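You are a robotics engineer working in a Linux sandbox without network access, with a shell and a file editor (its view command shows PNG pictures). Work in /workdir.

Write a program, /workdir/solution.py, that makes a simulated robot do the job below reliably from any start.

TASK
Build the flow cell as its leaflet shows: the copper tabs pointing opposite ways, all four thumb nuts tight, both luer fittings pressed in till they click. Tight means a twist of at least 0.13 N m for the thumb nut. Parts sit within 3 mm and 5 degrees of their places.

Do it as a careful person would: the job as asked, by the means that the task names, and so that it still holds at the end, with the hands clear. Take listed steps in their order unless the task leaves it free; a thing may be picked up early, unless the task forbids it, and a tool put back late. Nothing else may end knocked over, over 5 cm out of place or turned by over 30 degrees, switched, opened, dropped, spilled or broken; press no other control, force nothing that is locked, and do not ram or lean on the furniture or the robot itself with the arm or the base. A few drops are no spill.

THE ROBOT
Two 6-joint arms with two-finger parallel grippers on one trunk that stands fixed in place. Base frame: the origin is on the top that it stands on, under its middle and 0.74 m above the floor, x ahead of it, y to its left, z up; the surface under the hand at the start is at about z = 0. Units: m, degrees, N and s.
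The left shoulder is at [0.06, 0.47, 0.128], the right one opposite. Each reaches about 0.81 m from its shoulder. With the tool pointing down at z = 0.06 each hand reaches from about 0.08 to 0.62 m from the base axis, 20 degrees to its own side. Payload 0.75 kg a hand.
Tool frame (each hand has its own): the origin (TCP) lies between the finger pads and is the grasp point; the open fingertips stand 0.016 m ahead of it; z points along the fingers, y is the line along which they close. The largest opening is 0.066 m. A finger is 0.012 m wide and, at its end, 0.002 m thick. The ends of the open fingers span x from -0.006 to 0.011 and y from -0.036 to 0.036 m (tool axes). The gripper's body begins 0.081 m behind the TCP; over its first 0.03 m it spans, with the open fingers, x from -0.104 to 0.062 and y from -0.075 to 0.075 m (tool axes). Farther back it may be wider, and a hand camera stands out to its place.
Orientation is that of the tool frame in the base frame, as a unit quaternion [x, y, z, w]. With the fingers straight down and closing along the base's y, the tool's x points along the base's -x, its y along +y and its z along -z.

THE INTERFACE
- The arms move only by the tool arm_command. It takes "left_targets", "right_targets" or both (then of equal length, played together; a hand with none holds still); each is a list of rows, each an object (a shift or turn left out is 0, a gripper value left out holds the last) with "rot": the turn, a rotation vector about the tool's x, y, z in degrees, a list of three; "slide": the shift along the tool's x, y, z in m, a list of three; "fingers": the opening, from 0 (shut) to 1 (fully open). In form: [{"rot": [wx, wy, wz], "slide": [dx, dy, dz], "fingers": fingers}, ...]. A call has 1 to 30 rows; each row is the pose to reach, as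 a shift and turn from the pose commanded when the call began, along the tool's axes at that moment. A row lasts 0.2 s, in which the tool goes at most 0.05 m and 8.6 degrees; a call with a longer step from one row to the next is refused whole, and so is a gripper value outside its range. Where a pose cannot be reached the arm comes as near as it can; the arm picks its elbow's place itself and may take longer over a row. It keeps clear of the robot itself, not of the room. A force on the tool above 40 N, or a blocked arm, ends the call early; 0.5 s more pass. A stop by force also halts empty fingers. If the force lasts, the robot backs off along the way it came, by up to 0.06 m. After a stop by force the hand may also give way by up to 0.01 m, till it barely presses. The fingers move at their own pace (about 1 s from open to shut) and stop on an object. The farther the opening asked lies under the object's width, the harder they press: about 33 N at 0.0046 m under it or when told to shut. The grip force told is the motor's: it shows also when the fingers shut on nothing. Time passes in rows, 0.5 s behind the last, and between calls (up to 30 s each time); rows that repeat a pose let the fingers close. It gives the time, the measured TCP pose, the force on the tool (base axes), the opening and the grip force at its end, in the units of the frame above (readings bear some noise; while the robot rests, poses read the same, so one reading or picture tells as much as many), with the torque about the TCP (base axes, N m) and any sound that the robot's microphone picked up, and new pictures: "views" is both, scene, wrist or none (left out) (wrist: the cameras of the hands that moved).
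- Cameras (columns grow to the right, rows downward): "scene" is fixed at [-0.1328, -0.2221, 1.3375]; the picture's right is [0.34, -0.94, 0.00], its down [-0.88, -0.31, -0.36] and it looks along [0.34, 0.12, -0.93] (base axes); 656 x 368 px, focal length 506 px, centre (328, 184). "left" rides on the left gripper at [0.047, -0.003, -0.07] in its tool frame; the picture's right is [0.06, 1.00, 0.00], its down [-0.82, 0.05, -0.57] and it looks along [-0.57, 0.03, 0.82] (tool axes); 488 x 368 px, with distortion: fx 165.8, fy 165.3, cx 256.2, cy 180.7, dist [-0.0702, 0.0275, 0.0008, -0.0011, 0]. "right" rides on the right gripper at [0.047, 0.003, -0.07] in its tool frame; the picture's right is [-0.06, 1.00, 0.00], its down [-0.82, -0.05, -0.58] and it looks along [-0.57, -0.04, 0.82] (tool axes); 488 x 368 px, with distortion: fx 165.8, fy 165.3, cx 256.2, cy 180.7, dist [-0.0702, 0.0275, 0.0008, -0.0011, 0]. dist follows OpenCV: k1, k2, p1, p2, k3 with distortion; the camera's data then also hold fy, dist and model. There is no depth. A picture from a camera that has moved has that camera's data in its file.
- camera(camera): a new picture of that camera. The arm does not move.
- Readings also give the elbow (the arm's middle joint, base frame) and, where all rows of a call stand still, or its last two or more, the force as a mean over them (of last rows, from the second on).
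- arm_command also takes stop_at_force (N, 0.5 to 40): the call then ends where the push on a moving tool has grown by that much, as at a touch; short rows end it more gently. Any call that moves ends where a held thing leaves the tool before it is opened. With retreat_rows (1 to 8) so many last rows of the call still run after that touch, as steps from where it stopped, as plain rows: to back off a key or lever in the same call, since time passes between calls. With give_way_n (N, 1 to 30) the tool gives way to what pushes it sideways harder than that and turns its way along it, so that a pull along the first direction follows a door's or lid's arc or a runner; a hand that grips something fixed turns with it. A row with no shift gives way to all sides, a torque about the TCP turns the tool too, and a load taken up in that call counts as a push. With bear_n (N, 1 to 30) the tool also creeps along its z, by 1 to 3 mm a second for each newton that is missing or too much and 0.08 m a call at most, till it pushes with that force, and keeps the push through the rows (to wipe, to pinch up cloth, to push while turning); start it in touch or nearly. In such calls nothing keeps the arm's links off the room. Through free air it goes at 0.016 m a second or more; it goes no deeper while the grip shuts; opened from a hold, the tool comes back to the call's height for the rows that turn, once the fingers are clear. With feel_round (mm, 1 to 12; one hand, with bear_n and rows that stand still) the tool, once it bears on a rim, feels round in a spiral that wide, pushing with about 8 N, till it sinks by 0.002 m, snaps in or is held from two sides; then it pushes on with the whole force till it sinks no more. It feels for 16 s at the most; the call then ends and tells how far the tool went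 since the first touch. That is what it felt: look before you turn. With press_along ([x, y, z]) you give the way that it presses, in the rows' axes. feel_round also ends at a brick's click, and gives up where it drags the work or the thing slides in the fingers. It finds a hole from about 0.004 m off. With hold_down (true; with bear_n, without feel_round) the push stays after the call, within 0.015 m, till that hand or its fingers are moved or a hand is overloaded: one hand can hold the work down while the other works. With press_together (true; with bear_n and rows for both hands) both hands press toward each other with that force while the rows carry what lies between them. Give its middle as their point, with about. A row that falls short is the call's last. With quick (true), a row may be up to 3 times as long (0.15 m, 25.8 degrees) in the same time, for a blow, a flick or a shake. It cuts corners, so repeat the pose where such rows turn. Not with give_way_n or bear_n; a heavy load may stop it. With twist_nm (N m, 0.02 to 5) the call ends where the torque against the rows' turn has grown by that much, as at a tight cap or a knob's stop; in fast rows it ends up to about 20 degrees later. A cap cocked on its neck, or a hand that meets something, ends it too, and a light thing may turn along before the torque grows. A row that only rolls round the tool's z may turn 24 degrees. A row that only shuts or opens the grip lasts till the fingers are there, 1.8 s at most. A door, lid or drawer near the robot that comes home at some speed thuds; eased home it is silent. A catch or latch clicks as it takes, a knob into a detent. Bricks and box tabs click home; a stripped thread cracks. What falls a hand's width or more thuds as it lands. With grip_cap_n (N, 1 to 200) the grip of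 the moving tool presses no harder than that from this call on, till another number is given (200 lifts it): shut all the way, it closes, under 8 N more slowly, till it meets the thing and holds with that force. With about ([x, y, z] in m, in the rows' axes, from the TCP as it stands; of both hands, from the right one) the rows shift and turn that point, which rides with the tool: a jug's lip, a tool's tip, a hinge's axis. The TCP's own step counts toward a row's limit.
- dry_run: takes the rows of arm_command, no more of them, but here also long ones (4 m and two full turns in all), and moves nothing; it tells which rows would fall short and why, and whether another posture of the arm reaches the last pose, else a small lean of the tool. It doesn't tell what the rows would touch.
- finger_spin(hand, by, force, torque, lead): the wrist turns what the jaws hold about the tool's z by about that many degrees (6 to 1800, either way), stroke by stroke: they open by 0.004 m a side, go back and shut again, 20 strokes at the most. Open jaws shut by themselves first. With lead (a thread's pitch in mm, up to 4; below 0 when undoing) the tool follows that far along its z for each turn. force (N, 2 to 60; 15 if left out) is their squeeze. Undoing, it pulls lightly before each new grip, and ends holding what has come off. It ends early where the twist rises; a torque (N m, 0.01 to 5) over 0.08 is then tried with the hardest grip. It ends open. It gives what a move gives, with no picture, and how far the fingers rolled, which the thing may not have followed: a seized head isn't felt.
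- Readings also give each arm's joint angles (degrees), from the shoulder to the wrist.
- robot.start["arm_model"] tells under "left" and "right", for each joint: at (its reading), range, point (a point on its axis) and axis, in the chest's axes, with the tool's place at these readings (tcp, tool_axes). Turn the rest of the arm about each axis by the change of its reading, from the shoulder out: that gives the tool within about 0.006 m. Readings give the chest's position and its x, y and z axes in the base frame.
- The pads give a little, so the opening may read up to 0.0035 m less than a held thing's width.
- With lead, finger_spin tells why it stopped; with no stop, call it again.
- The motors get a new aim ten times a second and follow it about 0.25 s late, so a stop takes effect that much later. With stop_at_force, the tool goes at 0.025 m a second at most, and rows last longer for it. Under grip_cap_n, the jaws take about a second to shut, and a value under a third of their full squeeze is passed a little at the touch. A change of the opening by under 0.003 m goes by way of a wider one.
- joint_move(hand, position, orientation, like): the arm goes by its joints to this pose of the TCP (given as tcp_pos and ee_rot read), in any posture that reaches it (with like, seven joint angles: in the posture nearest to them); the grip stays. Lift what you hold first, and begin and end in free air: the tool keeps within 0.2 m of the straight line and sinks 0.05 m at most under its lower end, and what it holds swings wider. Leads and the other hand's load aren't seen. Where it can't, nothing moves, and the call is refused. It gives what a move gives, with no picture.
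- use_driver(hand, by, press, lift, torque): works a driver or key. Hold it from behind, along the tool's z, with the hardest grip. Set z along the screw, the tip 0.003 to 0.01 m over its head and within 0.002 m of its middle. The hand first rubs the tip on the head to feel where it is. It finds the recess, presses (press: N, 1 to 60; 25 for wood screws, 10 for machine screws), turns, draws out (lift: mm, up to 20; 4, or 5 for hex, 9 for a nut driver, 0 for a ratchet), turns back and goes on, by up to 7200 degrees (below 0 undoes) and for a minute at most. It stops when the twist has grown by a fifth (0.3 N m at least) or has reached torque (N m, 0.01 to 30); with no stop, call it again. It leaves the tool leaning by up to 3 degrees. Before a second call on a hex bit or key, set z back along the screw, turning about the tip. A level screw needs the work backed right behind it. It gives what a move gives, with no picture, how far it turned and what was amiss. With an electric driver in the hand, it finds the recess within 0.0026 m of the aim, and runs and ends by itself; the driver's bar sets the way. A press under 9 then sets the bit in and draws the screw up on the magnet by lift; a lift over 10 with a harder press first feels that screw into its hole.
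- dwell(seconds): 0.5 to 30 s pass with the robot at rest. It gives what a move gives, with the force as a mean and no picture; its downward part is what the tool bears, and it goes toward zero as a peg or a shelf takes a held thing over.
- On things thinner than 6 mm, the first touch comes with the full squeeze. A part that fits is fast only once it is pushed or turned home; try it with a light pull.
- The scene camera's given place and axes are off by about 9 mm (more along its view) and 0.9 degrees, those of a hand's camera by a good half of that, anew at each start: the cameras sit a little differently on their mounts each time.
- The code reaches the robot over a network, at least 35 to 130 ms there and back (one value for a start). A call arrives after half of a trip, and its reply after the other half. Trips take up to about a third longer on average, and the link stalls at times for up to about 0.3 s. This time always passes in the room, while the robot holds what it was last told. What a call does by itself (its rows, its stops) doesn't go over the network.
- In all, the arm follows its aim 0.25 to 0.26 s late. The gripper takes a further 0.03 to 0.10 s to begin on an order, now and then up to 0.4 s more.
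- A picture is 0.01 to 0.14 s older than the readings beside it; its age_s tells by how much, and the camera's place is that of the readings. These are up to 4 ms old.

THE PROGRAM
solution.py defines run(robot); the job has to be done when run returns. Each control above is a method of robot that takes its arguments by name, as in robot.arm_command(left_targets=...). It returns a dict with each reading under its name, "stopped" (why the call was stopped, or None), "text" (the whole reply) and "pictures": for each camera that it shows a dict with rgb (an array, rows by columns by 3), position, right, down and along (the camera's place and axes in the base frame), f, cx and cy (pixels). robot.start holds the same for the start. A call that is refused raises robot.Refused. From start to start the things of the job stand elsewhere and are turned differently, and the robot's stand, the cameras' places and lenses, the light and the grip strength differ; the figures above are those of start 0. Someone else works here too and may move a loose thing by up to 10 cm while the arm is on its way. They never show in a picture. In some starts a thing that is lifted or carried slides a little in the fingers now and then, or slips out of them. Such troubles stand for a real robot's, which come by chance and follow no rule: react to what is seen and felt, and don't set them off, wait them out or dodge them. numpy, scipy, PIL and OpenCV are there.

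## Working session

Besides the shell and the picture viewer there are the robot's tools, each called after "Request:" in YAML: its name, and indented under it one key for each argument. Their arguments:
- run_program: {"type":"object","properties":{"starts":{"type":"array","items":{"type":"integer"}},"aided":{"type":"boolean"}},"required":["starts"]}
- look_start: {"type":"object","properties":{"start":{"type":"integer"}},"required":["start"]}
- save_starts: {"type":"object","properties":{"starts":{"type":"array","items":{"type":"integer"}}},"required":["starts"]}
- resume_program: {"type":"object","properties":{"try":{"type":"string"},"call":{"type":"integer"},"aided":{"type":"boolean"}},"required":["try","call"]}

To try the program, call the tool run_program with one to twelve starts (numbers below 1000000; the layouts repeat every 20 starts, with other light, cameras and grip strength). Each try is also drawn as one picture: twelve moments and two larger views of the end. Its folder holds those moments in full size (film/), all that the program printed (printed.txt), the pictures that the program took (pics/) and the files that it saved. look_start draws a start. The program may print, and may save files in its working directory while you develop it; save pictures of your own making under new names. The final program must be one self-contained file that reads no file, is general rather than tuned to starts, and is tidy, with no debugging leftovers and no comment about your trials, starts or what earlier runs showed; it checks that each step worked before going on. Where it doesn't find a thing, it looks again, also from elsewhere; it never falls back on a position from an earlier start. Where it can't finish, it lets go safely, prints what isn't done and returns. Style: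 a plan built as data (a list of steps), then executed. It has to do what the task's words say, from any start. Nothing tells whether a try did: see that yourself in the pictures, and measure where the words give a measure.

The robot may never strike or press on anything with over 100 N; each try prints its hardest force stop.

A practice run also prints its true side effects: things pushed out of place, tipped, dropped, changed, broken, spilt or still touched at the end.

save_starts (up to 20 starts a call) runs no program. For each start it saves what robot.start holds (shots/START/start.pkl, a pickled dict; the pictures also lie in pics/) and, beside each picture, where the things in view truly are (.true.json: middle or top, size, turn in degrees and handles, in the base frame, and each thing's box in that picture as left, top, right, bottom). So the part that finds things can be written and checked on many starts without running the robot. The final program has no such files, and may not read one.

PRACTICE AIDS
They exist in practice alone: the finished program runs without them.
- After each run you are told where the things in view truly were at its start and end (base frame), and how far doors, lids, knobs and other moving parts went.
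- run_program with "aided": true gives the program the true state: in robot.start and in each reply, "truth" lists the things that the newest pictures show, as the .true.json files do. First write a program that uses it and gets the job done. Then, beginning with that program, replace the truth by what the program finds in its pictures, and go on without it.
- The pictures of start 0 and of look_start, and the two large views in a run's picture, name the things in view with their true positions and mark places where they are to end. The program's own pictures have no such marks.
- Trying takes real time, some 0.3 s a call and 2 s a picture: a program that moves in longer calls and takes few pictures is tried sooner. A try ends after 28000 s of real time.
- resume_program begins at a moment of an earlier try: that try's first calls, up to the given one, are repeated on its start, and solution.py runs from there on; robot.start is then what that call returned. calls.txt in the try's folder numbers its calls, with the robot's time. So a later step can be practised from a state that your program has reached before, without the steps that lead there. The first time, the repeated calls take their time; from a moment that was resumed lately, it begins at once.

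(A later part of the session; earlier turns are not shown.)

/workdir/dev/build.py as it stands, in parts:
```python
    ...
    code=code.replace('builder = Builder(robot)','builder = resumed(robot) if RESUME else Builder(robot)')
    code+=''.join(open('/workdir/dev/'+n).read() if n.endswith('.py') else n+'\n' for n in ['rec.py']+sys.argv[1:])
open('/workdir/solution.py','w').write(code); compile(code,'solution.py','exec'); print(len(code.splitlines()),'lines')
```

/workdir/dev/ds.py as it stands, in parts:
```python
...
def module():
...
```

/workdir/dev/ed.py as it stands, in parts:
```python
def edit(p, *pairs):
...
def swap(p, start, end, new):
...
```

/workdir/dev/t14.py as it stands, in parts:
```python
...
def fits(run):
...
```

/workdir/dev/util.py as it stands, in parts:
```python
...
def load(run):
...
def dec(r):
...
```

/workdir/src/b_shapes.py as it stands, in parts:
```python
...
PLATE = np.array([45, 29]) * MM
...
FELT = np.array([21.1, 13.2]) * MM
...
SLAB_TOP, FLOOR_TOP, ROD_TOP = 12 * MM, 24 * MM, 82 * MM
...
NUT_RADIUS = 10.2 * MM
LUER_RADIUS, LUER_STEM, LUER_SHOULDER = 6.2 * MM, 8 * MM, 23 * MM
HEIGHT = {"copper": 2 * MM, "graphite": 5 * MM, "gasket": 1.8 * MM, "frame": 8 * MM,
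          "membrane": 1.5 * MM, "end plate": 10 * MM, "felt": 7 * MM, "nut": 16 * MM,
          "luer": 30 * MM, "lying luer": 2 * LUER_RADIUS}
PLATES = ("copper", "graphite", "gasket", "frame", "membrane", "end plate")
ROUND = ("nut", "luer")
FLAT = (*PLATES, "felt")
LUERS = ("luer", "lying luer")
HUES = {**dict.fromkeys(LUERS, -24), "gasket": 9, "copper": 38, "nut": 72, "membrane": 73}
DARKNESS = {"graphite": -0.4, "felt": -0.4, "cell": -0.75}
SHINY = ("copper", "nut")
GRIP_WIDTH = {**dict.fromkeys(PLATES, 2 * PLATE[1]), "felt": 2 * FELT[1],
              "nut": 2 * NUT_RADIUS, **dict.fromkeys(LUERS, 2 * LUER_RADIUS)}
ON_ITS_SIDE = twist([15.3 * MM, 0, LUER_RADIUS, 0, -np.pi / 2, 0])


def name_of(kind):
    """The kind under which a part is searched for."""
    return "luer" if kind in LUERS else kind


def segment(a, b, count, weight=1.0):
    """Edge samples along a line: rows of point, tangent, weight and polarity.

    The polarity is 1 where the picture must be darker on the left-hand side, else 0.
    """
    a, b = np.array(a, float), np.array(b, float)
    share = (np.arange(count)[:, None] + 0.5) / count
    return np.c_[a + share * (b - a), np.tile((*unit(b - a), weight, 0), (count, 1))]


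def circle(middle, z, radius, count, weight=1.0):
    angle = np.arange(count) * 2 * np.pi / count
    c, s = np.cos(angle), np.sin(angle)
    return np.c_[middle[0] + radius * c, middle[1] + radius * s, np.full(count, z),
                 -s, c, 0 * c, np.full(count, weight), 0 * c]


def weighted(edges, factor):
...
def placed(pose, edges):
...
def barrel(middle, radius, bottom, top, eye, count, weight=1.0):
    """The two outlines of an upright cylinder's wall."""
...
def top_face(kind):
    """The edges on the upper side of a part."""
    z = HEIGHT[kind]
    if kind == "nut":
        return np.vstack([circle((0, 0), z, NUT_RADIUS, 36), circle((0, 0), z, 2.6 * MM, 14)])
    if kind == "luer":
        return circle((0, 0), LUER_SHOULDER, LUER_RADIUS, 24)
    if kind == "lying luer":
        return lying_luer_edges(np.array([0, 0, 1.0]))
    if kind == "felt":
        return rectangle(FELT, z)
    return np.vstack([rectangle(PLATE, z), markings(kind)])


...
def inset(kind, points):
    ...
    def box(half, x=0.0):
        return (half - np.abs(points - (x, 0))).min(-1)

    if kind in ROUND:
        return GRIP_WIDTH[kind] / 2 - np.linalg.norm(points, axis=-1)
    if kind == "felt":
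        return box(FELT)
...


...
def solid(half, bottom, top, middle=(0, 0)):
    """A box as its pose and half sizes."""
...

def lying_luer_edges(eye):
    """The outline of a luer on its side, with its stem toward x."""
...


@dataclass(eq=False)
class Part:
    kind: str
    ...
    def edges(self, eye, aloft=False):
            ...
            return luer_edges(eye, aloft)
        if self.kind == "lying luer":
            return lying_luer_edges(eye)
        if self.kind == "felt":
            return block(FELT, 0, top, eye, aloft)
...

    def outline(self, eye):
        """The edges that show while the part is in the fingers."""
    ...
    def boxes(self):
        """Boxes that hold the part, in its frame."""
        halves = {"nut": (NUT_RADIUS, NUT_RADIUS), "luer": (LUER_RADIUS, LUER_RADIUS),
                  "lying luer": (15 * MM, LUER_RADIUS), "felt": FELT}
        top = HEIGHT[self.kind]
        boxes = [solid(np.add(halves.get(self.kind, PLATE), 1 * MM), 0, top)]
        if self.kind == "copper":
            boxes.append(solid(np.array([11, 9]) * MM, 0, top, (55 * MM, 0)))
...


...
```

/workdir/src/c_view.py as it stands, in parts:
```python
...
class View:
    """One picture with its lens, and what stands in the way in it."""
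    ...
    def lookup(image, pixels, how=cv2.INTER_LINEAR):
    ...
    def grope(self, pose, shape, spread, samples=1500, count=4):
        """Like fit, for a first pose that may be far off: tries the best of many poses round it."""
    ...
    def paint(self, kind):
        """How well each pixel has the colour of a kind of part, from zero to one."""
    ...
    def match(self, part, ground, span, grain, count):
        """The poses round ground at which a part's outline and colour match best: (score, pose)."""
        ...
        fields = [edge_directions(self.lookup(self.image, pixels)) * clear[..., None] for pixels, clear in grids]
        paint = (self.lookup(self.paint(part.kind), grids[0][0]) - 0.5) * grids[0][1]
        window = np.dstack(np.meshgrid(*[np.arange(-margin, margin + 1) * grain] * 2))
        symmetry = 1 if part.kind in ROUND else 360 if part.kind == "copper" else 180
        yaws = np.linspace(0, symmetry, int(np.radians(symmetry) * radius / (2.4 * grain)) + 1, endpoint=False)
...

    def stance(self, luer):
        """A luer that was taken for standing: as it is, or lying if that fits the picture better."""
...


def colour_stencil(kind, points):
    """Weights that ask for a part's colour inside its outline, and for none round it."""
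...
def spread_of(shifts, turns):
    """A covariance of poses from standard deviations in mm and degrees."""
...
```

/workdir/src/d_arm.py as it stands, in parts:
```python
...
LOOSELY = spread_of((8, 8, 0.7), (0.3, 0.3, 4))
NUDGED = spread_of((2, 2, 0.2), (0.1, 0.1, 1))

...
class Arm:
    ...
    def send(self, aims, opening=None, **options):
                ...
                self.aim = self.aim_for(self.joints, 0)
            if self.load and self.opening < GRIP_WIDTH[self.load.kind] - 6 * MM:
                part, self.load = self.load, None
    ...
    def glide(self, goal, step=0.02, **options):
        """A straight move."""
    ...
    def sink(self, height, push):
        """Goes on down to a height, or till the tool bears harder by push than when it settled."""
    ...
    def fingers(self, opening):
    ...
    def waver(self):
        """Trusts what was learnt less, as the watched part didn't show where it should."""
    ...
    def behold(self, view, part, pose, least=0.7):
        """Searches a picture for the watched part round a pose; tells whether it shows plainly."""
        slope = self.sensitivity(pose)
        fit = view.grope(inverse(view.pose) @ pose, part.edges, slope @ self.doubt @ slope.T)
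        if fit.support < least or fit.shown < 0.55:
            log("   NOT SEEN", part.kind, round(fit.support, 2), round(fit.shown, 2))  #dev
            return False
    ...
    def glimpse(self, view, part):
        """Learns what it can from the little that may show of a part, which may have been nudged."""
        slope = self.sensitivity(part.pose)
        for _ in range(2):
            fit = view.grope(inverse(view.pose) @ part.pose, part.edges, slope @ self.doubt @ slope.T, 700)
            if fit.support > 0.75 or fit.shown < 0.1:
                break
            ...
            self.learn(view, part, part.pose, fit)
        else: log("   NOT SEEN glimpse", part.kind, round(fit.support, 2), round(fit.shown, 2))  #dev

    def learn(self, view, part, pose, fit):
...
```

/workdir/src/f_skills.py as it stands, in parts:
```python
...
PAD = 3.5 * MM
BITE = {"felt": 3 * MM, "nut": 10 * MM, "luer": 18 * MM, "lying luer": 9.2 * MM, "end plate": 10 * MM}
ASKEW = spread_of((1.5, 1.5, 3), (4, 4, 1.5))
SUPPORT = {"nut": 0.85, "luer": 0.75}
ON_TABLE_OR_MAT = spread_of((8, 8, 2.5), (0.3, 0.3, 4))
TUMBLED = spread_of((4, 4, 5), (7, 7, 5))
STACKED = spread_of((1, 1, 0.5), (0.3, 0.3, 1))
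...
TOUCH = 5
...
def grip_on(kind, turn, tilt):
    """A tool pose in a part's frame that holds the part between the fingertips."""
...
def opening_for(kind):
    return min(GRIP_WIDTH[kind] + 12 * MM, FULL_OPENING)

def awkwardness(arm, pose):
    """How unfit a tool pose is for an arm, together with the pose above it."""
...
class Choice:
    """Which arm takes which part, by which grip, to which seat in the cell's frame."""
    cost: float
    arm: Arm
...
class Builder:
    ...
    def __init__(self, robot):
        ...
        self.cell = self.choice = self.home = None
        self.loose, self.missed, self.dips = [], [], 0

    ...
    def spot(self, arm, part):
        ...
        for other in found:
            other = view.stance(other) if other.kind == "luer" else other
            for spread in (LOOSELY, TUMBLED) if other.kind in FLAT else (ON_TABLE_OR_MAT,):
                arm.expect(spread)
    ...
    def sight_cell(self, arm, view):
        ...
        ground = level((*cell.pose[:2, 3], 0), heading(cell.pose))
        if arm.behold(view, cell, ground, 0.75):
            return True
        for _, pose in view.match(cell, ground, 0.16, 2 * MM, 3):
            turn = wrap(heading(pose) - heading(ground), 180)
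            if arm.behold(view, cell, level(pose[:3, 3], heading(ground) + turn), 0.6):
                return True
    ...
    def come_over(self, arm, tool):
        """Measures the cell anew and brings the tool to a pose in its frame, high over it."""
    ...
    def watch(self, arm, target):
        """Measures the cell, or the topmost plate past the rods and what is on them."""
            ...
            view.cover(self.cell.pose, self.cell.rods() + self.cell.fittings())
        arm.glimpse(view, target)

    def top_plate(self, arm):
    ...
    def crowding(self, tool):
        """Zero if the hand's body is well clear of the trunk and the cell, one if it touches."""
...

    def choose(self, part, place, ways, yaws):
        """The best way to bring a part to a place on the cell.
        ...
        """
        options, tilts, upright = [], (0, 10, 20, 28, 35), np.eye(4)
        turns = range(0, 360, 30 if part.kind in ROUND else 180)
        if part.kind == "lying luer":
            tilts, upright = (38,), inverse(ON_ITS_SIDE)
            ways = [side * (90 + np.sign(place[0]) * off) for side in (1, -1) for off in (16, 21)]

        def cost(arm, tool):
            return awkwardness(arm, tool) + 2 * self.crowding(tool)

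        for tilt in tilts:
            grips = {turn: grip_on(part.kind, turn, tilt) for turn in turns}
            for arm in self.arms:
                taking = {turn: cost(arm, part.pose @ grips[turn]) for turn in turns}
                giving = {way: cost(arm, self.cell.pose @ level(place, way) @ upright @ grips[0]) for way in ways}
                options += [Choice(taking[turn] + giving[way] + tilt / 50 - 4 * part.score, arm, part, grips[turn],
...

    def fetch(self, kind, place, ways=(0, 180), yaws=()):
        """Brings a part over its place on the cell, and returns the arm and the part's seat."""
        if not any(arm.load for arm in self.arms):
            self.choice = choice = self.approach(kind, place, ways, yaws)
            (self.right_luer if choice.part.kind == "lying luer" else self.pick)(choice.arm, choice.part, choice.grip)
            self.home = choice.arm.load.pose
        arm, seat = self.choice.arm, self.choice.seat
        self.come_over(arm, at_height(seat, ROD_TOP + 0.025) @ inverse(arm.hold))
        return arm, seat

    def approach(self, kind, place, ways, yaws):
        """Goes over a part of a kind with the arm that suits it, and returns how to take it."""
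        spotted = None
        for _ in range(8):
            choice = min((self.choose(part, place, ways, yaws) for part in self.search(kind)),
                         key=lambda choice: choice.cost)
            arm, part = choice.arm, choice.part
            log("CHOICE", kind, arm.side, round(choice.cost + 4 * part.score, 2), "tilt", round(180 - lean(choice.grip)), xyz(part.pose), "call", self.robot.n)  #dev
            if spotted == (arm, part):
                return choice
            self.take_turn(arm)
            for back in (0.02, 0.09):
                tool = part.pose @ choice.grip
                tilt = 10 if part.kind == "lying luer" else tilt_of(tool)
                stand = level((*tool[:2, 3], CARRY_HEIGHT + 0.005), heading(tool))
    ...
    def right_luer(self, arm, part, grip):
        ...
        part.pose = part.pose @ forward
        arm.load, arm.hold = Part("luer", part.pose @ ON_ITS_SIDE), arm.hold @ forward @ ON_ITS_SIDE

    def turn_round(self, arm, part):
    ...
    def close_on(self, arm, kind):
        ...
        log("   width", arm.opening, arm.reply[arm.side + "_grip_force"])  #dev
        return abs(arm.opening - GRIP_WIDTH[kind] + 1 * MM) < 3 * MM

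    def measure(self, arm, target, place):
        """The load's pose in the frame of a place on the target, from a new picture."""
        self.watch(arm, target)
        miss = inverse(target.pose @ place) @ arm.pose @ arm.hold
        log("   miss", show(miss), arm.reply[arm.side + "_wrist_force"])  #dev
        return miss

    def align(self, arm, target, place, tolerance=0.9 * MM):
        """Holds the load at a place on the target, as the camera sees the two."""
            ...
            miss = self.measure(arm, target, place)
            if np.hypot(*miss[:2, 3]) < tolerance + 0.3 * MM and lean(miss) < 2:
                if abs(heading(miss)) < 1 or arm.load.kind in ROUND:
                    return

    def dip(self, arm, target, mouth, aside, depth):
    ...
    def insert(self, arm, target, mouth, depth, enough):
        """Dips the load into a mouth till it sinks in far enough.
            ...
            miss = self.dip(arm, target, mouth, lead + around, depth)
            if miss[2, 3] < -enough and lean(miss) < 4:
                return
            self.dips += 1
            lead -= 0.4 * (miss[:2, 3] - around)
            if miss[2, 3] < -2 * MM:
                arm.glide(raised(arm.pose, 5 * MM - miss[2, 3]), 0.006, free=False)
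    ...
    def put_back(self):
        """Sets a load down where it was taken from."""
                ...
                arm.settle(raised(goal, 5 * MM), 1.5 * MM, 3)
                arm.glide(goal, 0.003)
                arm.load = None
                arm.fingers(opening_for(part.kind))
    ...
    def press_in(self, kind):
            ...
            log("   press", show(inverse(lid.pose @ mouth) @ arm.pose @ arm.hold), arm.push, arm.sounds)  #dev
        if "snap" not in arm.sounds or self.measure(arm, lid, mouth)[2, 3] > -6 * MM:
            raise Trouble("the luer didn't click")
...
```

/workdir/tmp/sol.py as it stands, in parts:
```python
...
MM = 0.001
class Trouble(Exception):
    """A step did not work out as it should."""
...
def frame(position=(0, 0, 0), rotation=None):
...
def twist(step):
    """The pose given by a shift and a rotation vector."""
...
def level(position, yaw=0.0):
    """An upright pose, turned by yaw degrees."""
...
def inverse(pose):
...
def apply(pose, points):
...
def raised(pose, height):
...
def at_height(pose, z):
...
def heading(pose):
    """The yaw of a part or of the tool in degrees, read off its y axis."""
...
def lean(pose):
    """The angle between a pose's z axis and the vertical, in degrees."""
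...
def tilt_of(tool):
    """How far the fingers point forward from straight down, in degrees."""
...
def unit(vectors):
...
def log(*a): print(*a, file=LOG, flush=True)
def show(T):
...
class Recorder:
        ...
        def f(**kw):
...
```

View /workdir/tmp/a.png

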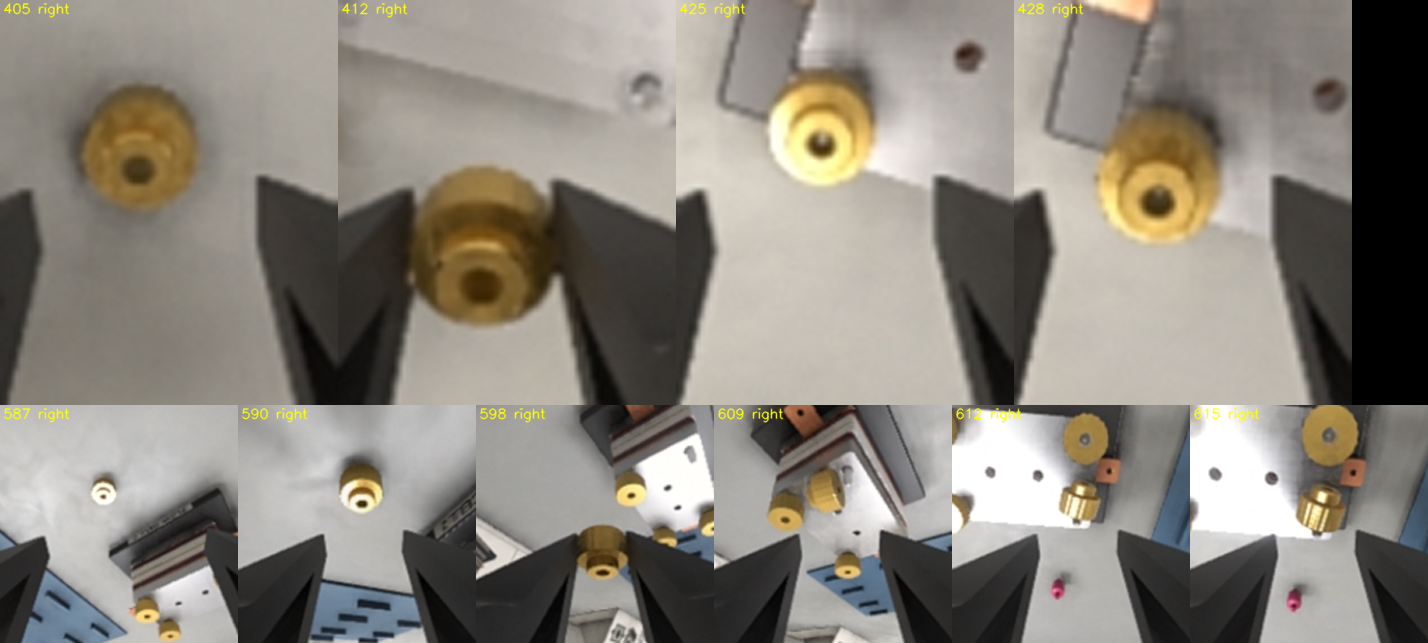

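```bash
cd /workdir && cp -r src tmp/src_v4 && cat > /tmp/e3.py <<'E'
import sys; sys.path.insert(0,'/workdir/dev')
from ed import *
swap('b_shapes.py','HEIGHT = {"copper"','def segment(','''HEIGHT = {"copper": 2 * MM, "graphite": 5 * MM, "gasket": 1.8 * MM, "frame": 8 * MM,
          "membrane": 1.5 * MM, "end plate": 10 * MM, "felt": 7 * MM, "nut": 16 * MM,
          "luer": 30 * MM, "lying luer": 2 * LUER_RADIUS, "leaning nut": 21 * MM,
          "lying nut": 2 * NUT_RADIUS, "upturned nut": 16 * MM}
PLATES = ("copper", "graphite", "gasket", "frame", "membrane", "end plate")
FLAT = (*PLATES, "felt")
ROUND = ("nut", "upturned nut", "luer")
TWO_ENDED = ("copper", "leaning nut", "lying nut")
HUES = {"luer": -24, "gasket": 9, "copper": 38, "nut": 72, "membrane": 73}
DARKNESS = {"graphite": -0.4, "felt": -0.4, "cell": -0.75}
SHINY = ("copper", "nut")

# Nuts and luers as cylinders (radius, bottom, top), and the angles at which they rest when toppled.
PROFILES = {"nut": np.array([(6, 0, 5), (10.2, 5, 16)]) * MM,
            "luer": np.array([(2, 0.6, 8), (6.2, 8, 22.6), (2.1, 22.6, 30)]) * MM}
TOPPLED = {"lying luer": 90, "leaning nut": 50, "lying nut": 90, "upturned nut": 180}


def name_of(kind):
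    """What a part is, however it lies."""
    return kind.split()[-1] if kind in TOPPLED else kind


def width_of(kind):
    """How wide a part is between the fingers."""
    return 2 * {"nut": NUT_RADIUS, "luer": LUER_RADIUS, "felt": FELT[1]}.get(name_of(kind), PLATE[1])


def tipped(kind, angle=None):
    """The pose of a nut or luer that rests with its widest part over the origin, tipped toward minus x."""
    profile, angle = PROFILES[name_of(kind)], TOPPLED[kind] if angle is None else angle
    pose = twist([0, 0, 0, 0, -np.radians(angle), 0]) @ frame((0, 0, -profile[1, 1:].mean()))
    corners = [(-radius, 0, z) for radius, *ends in profile for z in ends]
    return raised(pose, -apply(pose, corners)[:, 2].min())


''')
swap('b_shapes.py','def lying_luer_edges(eye):','@dataclass(eq=False)\nclass Part:','''def toppled_edges(kind, eye):
    """The edges of a toppled nut that show from the eye; of a luer, only its outline."""
    pose, profile, middle = tipped(kind), PROFILES[name_of(kind)], np.zeros(2)
    eye, is_nut = apply(inverse(pose), eye), name_of(kind) == "nut"
    edges = [circle(middle, z, 2.6 * MM, 14) for z in (0, HEIGHT["nut"]) if is_nut]
    for radius, bottom, top in profile:
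        edges.append(barrel(middle, radius, bottom, top, eye, int((top - bottom) / (1.4 * MM))))
        edges += [circle(middle, z, radius, int(radius / (0.25 * MM)), 0.6) for z in (bottom, top)]
    edges = np.vstack(edges)
    steps = np.arange(0 if is_nut else -25, 25, 0.5)[:, None] * MM
    rays = edges[:, None, :3] + unit(eye - edges[:, :3])[:, None] * steps
    out, z = np.linalg.norm(rays[..., :2], axis=2), rays[..., 2]
    for radius, bottom, top in profile - np.array([0.3, -0.2, 0.2]) * MM:
        edges[((out < radius) & (z > bottom) & (z < top)).any(1), 6] = 0
    return placed(pose, edges[edges[:, 6] > 0])


''')
edit('b_shapes.py',
('''    if kind == "lying luer":
        return lying_luer_edges(np.array([0, 0, 1.0]))
''','''    if kind in TOPPLED:
        return toppled_edges(kind, np.array([0, 0, 1.0]))
'''),
('''    if kind in ROUND:
        return GRIP_WIDTH[kind] / 2 - np.linalg.norm(points, axis=-1)
''','''    if kind in (*ROUND, "leaning nut"):
        return width_of(kind) / 2 - np.linalg.norm(points, axis=-1)
'''),
('''    if kind == "lying luer":
        return np.maximum(box((7.5 * MM, LUER_RADIUS)), box((15 * MM, 2 * MM)))
''','''    if kind in TOPPLED:
        return np.max([box(((top - bottom) / 2, radius), tipped(kind)[0, 3] - (top + bottom) / 2)
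                       for radius, bottom, top in PROFILES[name_of(kind)]], 0)
'''),
('''        if self.kind == "lying luer":
            return lying_luer_edges(eye)
''','''        if self.kind in TOPPLED:
            return toppled_edges(self.kind, eye)
'''),
('''        halves = {"nut": (NUT_RADIUS, NUT_RADIUS), "luer": (LUER_RADIUS, LUER_RADIUS),
                  "lying luer": (15 * MM, LUER_RADIUS), "felt": FELT}
        top = HEIGHT[self.kind]
        boxes = [solid(np.add(halves.get(self.kind, PLATE), 1 * MM), 0, top)]
''','''        lengths = {**dict.fromkeys(PLATES, PLATE[0]), "felt": FELT[0], "lying luer": 15 * MM}
        half, top = width_of(self.kind) / 2, HEIGHT[self.kind]
        boxes = [solid(np.add((lengths.get(self.kind, half), half), 1 * MM), 0, top)]
'''))
edit('c_view.py',
('paint = (self.lookup(self.paint(part.kind), grids[0][0])','paint = (self.lookup(self.paint(name_of(part.kind)), grids[0][0])'),
('360 if part.kind == "copper" else 180','360 if part.kind in TWO_ENDED else 180'))
swap('c_view.py','    def stance(self, luer):','def colour_stencil','''    def stance(self, part):
        """A nut or luer as it fits the picture best: upright, or toppled in one way or another."""
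        name, options = name_of(part.kind), []
        for kind in (name, *(kind for kind in TOPPLED if name_of(kind) == name)):
            other = Part(kind, part.pose)
            if kind != part.kind:
                other.pose = self.match(other, part.pose, 0.014, 1.2 * MM, 1)[0][1]
            fit = self.grope(inverse(self.pose) @ other.pose, other.edges, ON_TABLE_OR_MAT / 4, 500)
            other.score = fit.support + 0.04 * (kind == name)
            options.append(other)
        log("   stance", self.tag[0], *[f"{other.kind}:{other.score:.2f}" for other in options])  #dev
        return max(options, key=lambda other: other.score)


''')
edit('f_skills.py',('ON_TABLE_OR_MAT = spread_of((8, 8, 2.5), (0.3, 0.3, 4))\n',''))
edit('d_arm.py',
('NUDGED = spread_of','ON_TABLE_OR_MAT = spread_of((8, 8, 2.5), (0.3, 0.3, 6))\nNUDGED = spread_of'),
('GRIP_WIDTH[self.load.kind]','width_of(self.load.kind)'),
('''        """Searches a picture for the watched part round a pose; tells whether it shows plainly."""
''','''        """Searches a picture for the watched part round a pose; tells whether it shows plainly.

        The less of it is in sight, the better that has to fit.
        """
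'''),
('if fit.support < least or fit.shown < 0.55:','if fit.support < max(least, 1.2 - 0.8 * fit.shown):'),
('''        """Learns what it can from the little that may show of a part, which may have been nudged."""
''','''        """Learns what it can from the little that may show of a part, which may have been nudged.

        Tells whether the picture leaves it credible that the part is there.
        """
'''),
('''        else: log("   NOT SEEN glimpse", part.kind, round(fit.support, 2), round(fit.shown, 2))  #dev
''','''        if fit.support <= 0.65: log("   NOT SEEN glimpse", part.kind, round(fit.support, 2), round(fit.shown, 2))  #dev
        return fit.support > 0.55 or fit.shown < 0.1
'''))
edit('f_skills.py',
('''BITE = {"felt": 3 * MM, "nut": 10 * MM, "luer": 18 * MM, "lying luer": 9.2 * MM, "end plate": 10 * MM}
''','''BITE = {"felt": 3 * MM, "end plate": 10 * MM, "nut": 10 * MM, "luer": 18 * MM, "lying luer": 9.2 * MM,
        "leaning nut": 13 * MM, "lying nut": 13 * MM, "upturned nut": 12.5 * MM}
LOWEST_TILT, TIP = 38, 74
'''),
('min(GRIP_WIDTH[kind] + 12 * MM','min(width_of(kind) + 12 * MM'),
('arm.opening - GRIP_WIDTH[kind] + 1 * MM','arm.opening - width_of(kind) + 1 * MM'),
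('''    """Which arm takes which part, by which grip, to which seat in the cell's frame."""
''','''    """Which arm takes which part, by which grip, to which seat: on the cell, or on the table if toppled."""
'''),
('self.loose, self.missed, self.dips = [], [], 0','self.loose, self.missed, self.clearings, self.dips = [], [], [], 0'),
('''            other = view.stance(other) if other.kind == "luer" else other
''','''            other = other if other.kind in FLAT else view.stance(other)
'''),
('''        if arm.behold(view, cell, ground, 0.75):
            return True
''','''        if arm.behold(view, cell, ground, 0.75):
            return True
'''),
('heading(ground) + turn), 0.6):','heading(ground) + turn), 0.8):'),
('''        arm.glimpse(view, target)
''','''        return arm.glimpse(view, target)
'''),
('''        """The load's pose in the frame of a place on the target, from a new picture."""
        self.watch(arm, target)
''','''        """The load's pose in the frame of a place on the target, from a new picture."""
        self.doubts = 0 if self.watch(arm, target) else self.doubts + 1
        if self.doubts >= 3:
            self.doubts = 0
            arm.waver()
            raise Trouble(f"the {target.kind} isn't where it seemed to be")
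'''),
('self.loose, self.missed, self.clearings, self.dips = [], [], [], 0','self.loose, self.missed, self.clearings = [], [], []\n        self.dips = self.doubts = 0'),
('''            if np.hypot(*miss[:2, 3]) < tolerance + 0.3 * MM and lean(miss) < 2:
                if abs(heading(miss)) < 1 or arm.load.kind in ROUND:
                    return
''','''            if np.hypot(*miss[:2, 3]) < tolerance + 0.3 * MM and lean(miss) < 2 and not self.doubts:
                if abs(heading(miss)) < 1 or arm.load.kind in ROUND:
                    return
        if np.linalg.norm(miss[:3, 3]) > 5 * MM:
            raise Trouble(f"the {arm.load.kind} can't be lined up")
'''),
('''            if miss[2, 3] < -enough and lean(miss) < 4:
''','''            if miss[2, 3] < -enough and np.hypot(*miss[:2, 3]) < 3 * MM and lean(miss) < 4.5:
'''),
('''            lead -= 0.4 * (miss[:2, 3] - around)
''','''            lead = np.clip(lead - 0.4 * (miss[:2, 3] - around), -4 * MM, 4 * MM)
'''),
('[2, 3] > -6 * MM:','[2, 3] > -4.5 * MM:'),
('''                arm.glide(goal, 0.003)
''','''                arm.sink(goal[2, 3] - 2.5 * MM, TOUCH - 2)
'''),
('''        arm.load, arm.hold = Part("luer", part.pose @ ON_ITS_SIDE), arm.hold @ forward @ ON_ITS_SIDE
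''','''        arm.load, arm.hold = Part("luer", part.pose @ tipped(part.kind)), arm.hold @ forward @ tipped(part.kind)
'''),
('tilts, upright = (38,), inverse(ON_ITS_SIDE)','tilts, upright = (LOWEST_TILT,), inverse(tipped(part.kind))'),
('''
        def cost(arm, tool):
            return awkwardness(arm, tool) + 2 * self.crowding(tool)

''','\n'),
('taking = {turn: cost(arm','taking = {turn: self.cost(arm'),
('giving = {way: cost(arm','giving = {way: self.cost(arm'),
('''    def choose(self, part, place, ways, yaws):''','''    def cost(self, arm, tool):
        return awkwardness(arm, tool) + 2 * self.crowding(tool)

    def choose_righting(self, part):
        """The best way to take a toppled nut and set it down nearer to upright, where a nut has been.

        The hand can tip it by little less than a right angle. If the nut lies askew for that, it is only moved.
        """
        angle, rounded = TOPPLED[part.kind], part.kind in ROUND
        moves = [(turn, LOWEST_TILT, min(angle, TIP)) for turn in range(0, 360, 30 if rounded else 360)]
        moves += [(turn, tilt, 0) for turn in (0, 180) for tilt in (0, 20) if not rounded]
        places = [level(place, yaw) for place in [*self.clearings, part.pose[:3, 3]] for yaw in range(0, 360, 30)]
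        options = []
        for arm in self.arms:
            afterwards = [self.cost(arm, place @ grip_on("lying nut", 0, LOWEST_TILT)) for place in places]
            for turn, tilt, by in moves:
                grip = grip_on(part.kind, turn, tilt)
                taking = self.cost(arm, part.pose @ grip) + 1 + (by == 0) - 4 * part.score
                tip = tipped(part.kind, angle - by) @ inverse(tipped(part.kind)) @ level((0, 0, 0), -turn * rounded)
                options.append((taking, arm, grip, tip, np.array(afterwards) * (angle - by > 30)))
        choices = [Choice(taking + self.cost(arm, place @ tip @ grip) + later, arm, part, grip, place @ tip)
                   for taking, arm, grip, tip, afterwards in sorted(options, key=lambda option: option[0])[:5]
                   for place, later in zip(places, afterwards)]
        return min(choices, key=lambda choice: choice.cost)

    def choose(self, part, place, ways, yaws):'''),
('''        options, tilts, upright = [], (0, 10, 20, 28, 35), np.eye(4)
''','''        if part.kind in TOPPLED and name_of(part.kind) == "nut":
            return self.choose_righting(part)
        options, tilts, upright = [], (0, 10, 20, 28, 35), np.eye(4)
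'''),
('tilt = 10 if part.kind == "lying luer" else tilt_of(tool)','tilt = 10 if part.kind in TOPPLED else tilt_of(tool)'))
swap('f_skills.py','    def fetch(self, kind','    def approach(','''    def fetch(self, kind, place, ways=(0, 180), yaws=()):
        """Brings a part over its place on the cell, and returns the arm and the part's seat."""
        if not any(arm.load for arm in self.arms):
            self.take_up(kind, place, ways, yaws)
        arm, seat = self.choice.arm, self.choice.seat
        self.come_over(arm, at_height(seat, ROD_TOP + 0.025) @ inverse(arm.hold))
        return arm, seat

    def take_up(self, kind, place, ways, yaws):
        """Finds a part and picks it up; a toppled nut is set upright first."""
        for _ in range(6):
            self.choice = choice = self.approach(kind, place, ways, yaws)
            arm, part = choice.arm, choice.part
            (self.right_luer if part.kind == "lying luer" else self.pick)(arm, part, choice.grip)
            self.home = arm.load.pose
            self.clearings += [part.pose[:3, 3]] * (part.kind == "nut")
            if arm.load.kind == kind:
                return
            self.home = choice.seat
            self.put_back()
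        raise Trouble(f"the {kind} won't stand upright")

''')
E
python3 /tmp/e3.py; grep -n "GRIP_WIDTH\|ON_ITS_SIDE\|LUERS" src/*; cat > dev/t16.py <<'E'
from ds import *
m=module(); MM=m.MM
for k in m.TOPPLED: print(k,m.show(m.tipped(k)),len(m.top_face(k)))
cases=[('027_start61',405),('027_start61',401),('027_start61',412),('027_start61',419),('027_start64',590),('027_start64',587),('027_start64',598)]
D=[]
for run,n in cases:
    F=[f for f in fits(run) if f[0] and f[0][0]==n and f[1]=='nut']; f=max(F,key=lambda f:f[5])
    e=[e for e in load(run) if e[2].get('n')==n][0]; v=m.View(dec(e[2])['pictures'][f[0][1]]); D.append((v,f[3]))
for r in (5,5.5,6,6.5):
    for h in (4,5,6):
        m.PROFILES['nut']=np.array([(r,0,h),(10.2,h,16)])*MM
        p=m.Part('upturned nut',None)
        S=[v.grope(T,p.edges,m.spread_of(3,2),300) for v,T in D]
        print(r,h,np.array([s.support for s in S]),round(np.mean([s.support for s in S]),3))
E
cd dev; python3 t16.py
```

```text
lying luer [ 15.3   0.    6.2  -0.  -90.   -0. ] 120
leaning nut [  8.    0.    4.6   0.  -50.    0. ] 100
lying nut [ 10.5   0.   10.2  -0.  -90.   -0. ] 176
upturned nut [   0.    0.   16.   -0. -180.   -0.] 142
5 4 [0.84 0.89 0.64 0.67 0.75 0.71 0.74] 0.749
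5 5 [0.86 0.89 0.63 0.65 0.76 0.74 0.73] 0.751
5 6 [0.84 0.89 0.64 0.69 0.78 0.71 0.67] 0.746
5.5 4 [0.82 0.96 0.63 0.72 0.79 0.74 0.77] 0.775
5.5 5 [0.81 0.94 0.6  0.71 0.85 0.77 0.83] 0.787
5.5 6 [0.82 0.94 0.55 0.73 0.85 0.74 0.72] 0.763
6 4 [0.8  0.95 0.69 0.64 0.91 0.75 0.8 ] 0.792
6 5 [0.78 0.95 0.7  0.66 0.91 0.76 0.89] 0.808
6 6 [0.78 0.95 0.67 0.66 0.87 0.76 0.77] 0.78
6.5 4 [0.8  0.87 0.64 0.71 0.85 0.74 0.8 ] 0.773
6.5 5 [0.81 0.87 0.66 0.71 0.91 0.8  0.93] 0.814
6.5 6 [0.81 0.86 0.64 0.7  0.83 0.76 0.79] 0.771
```

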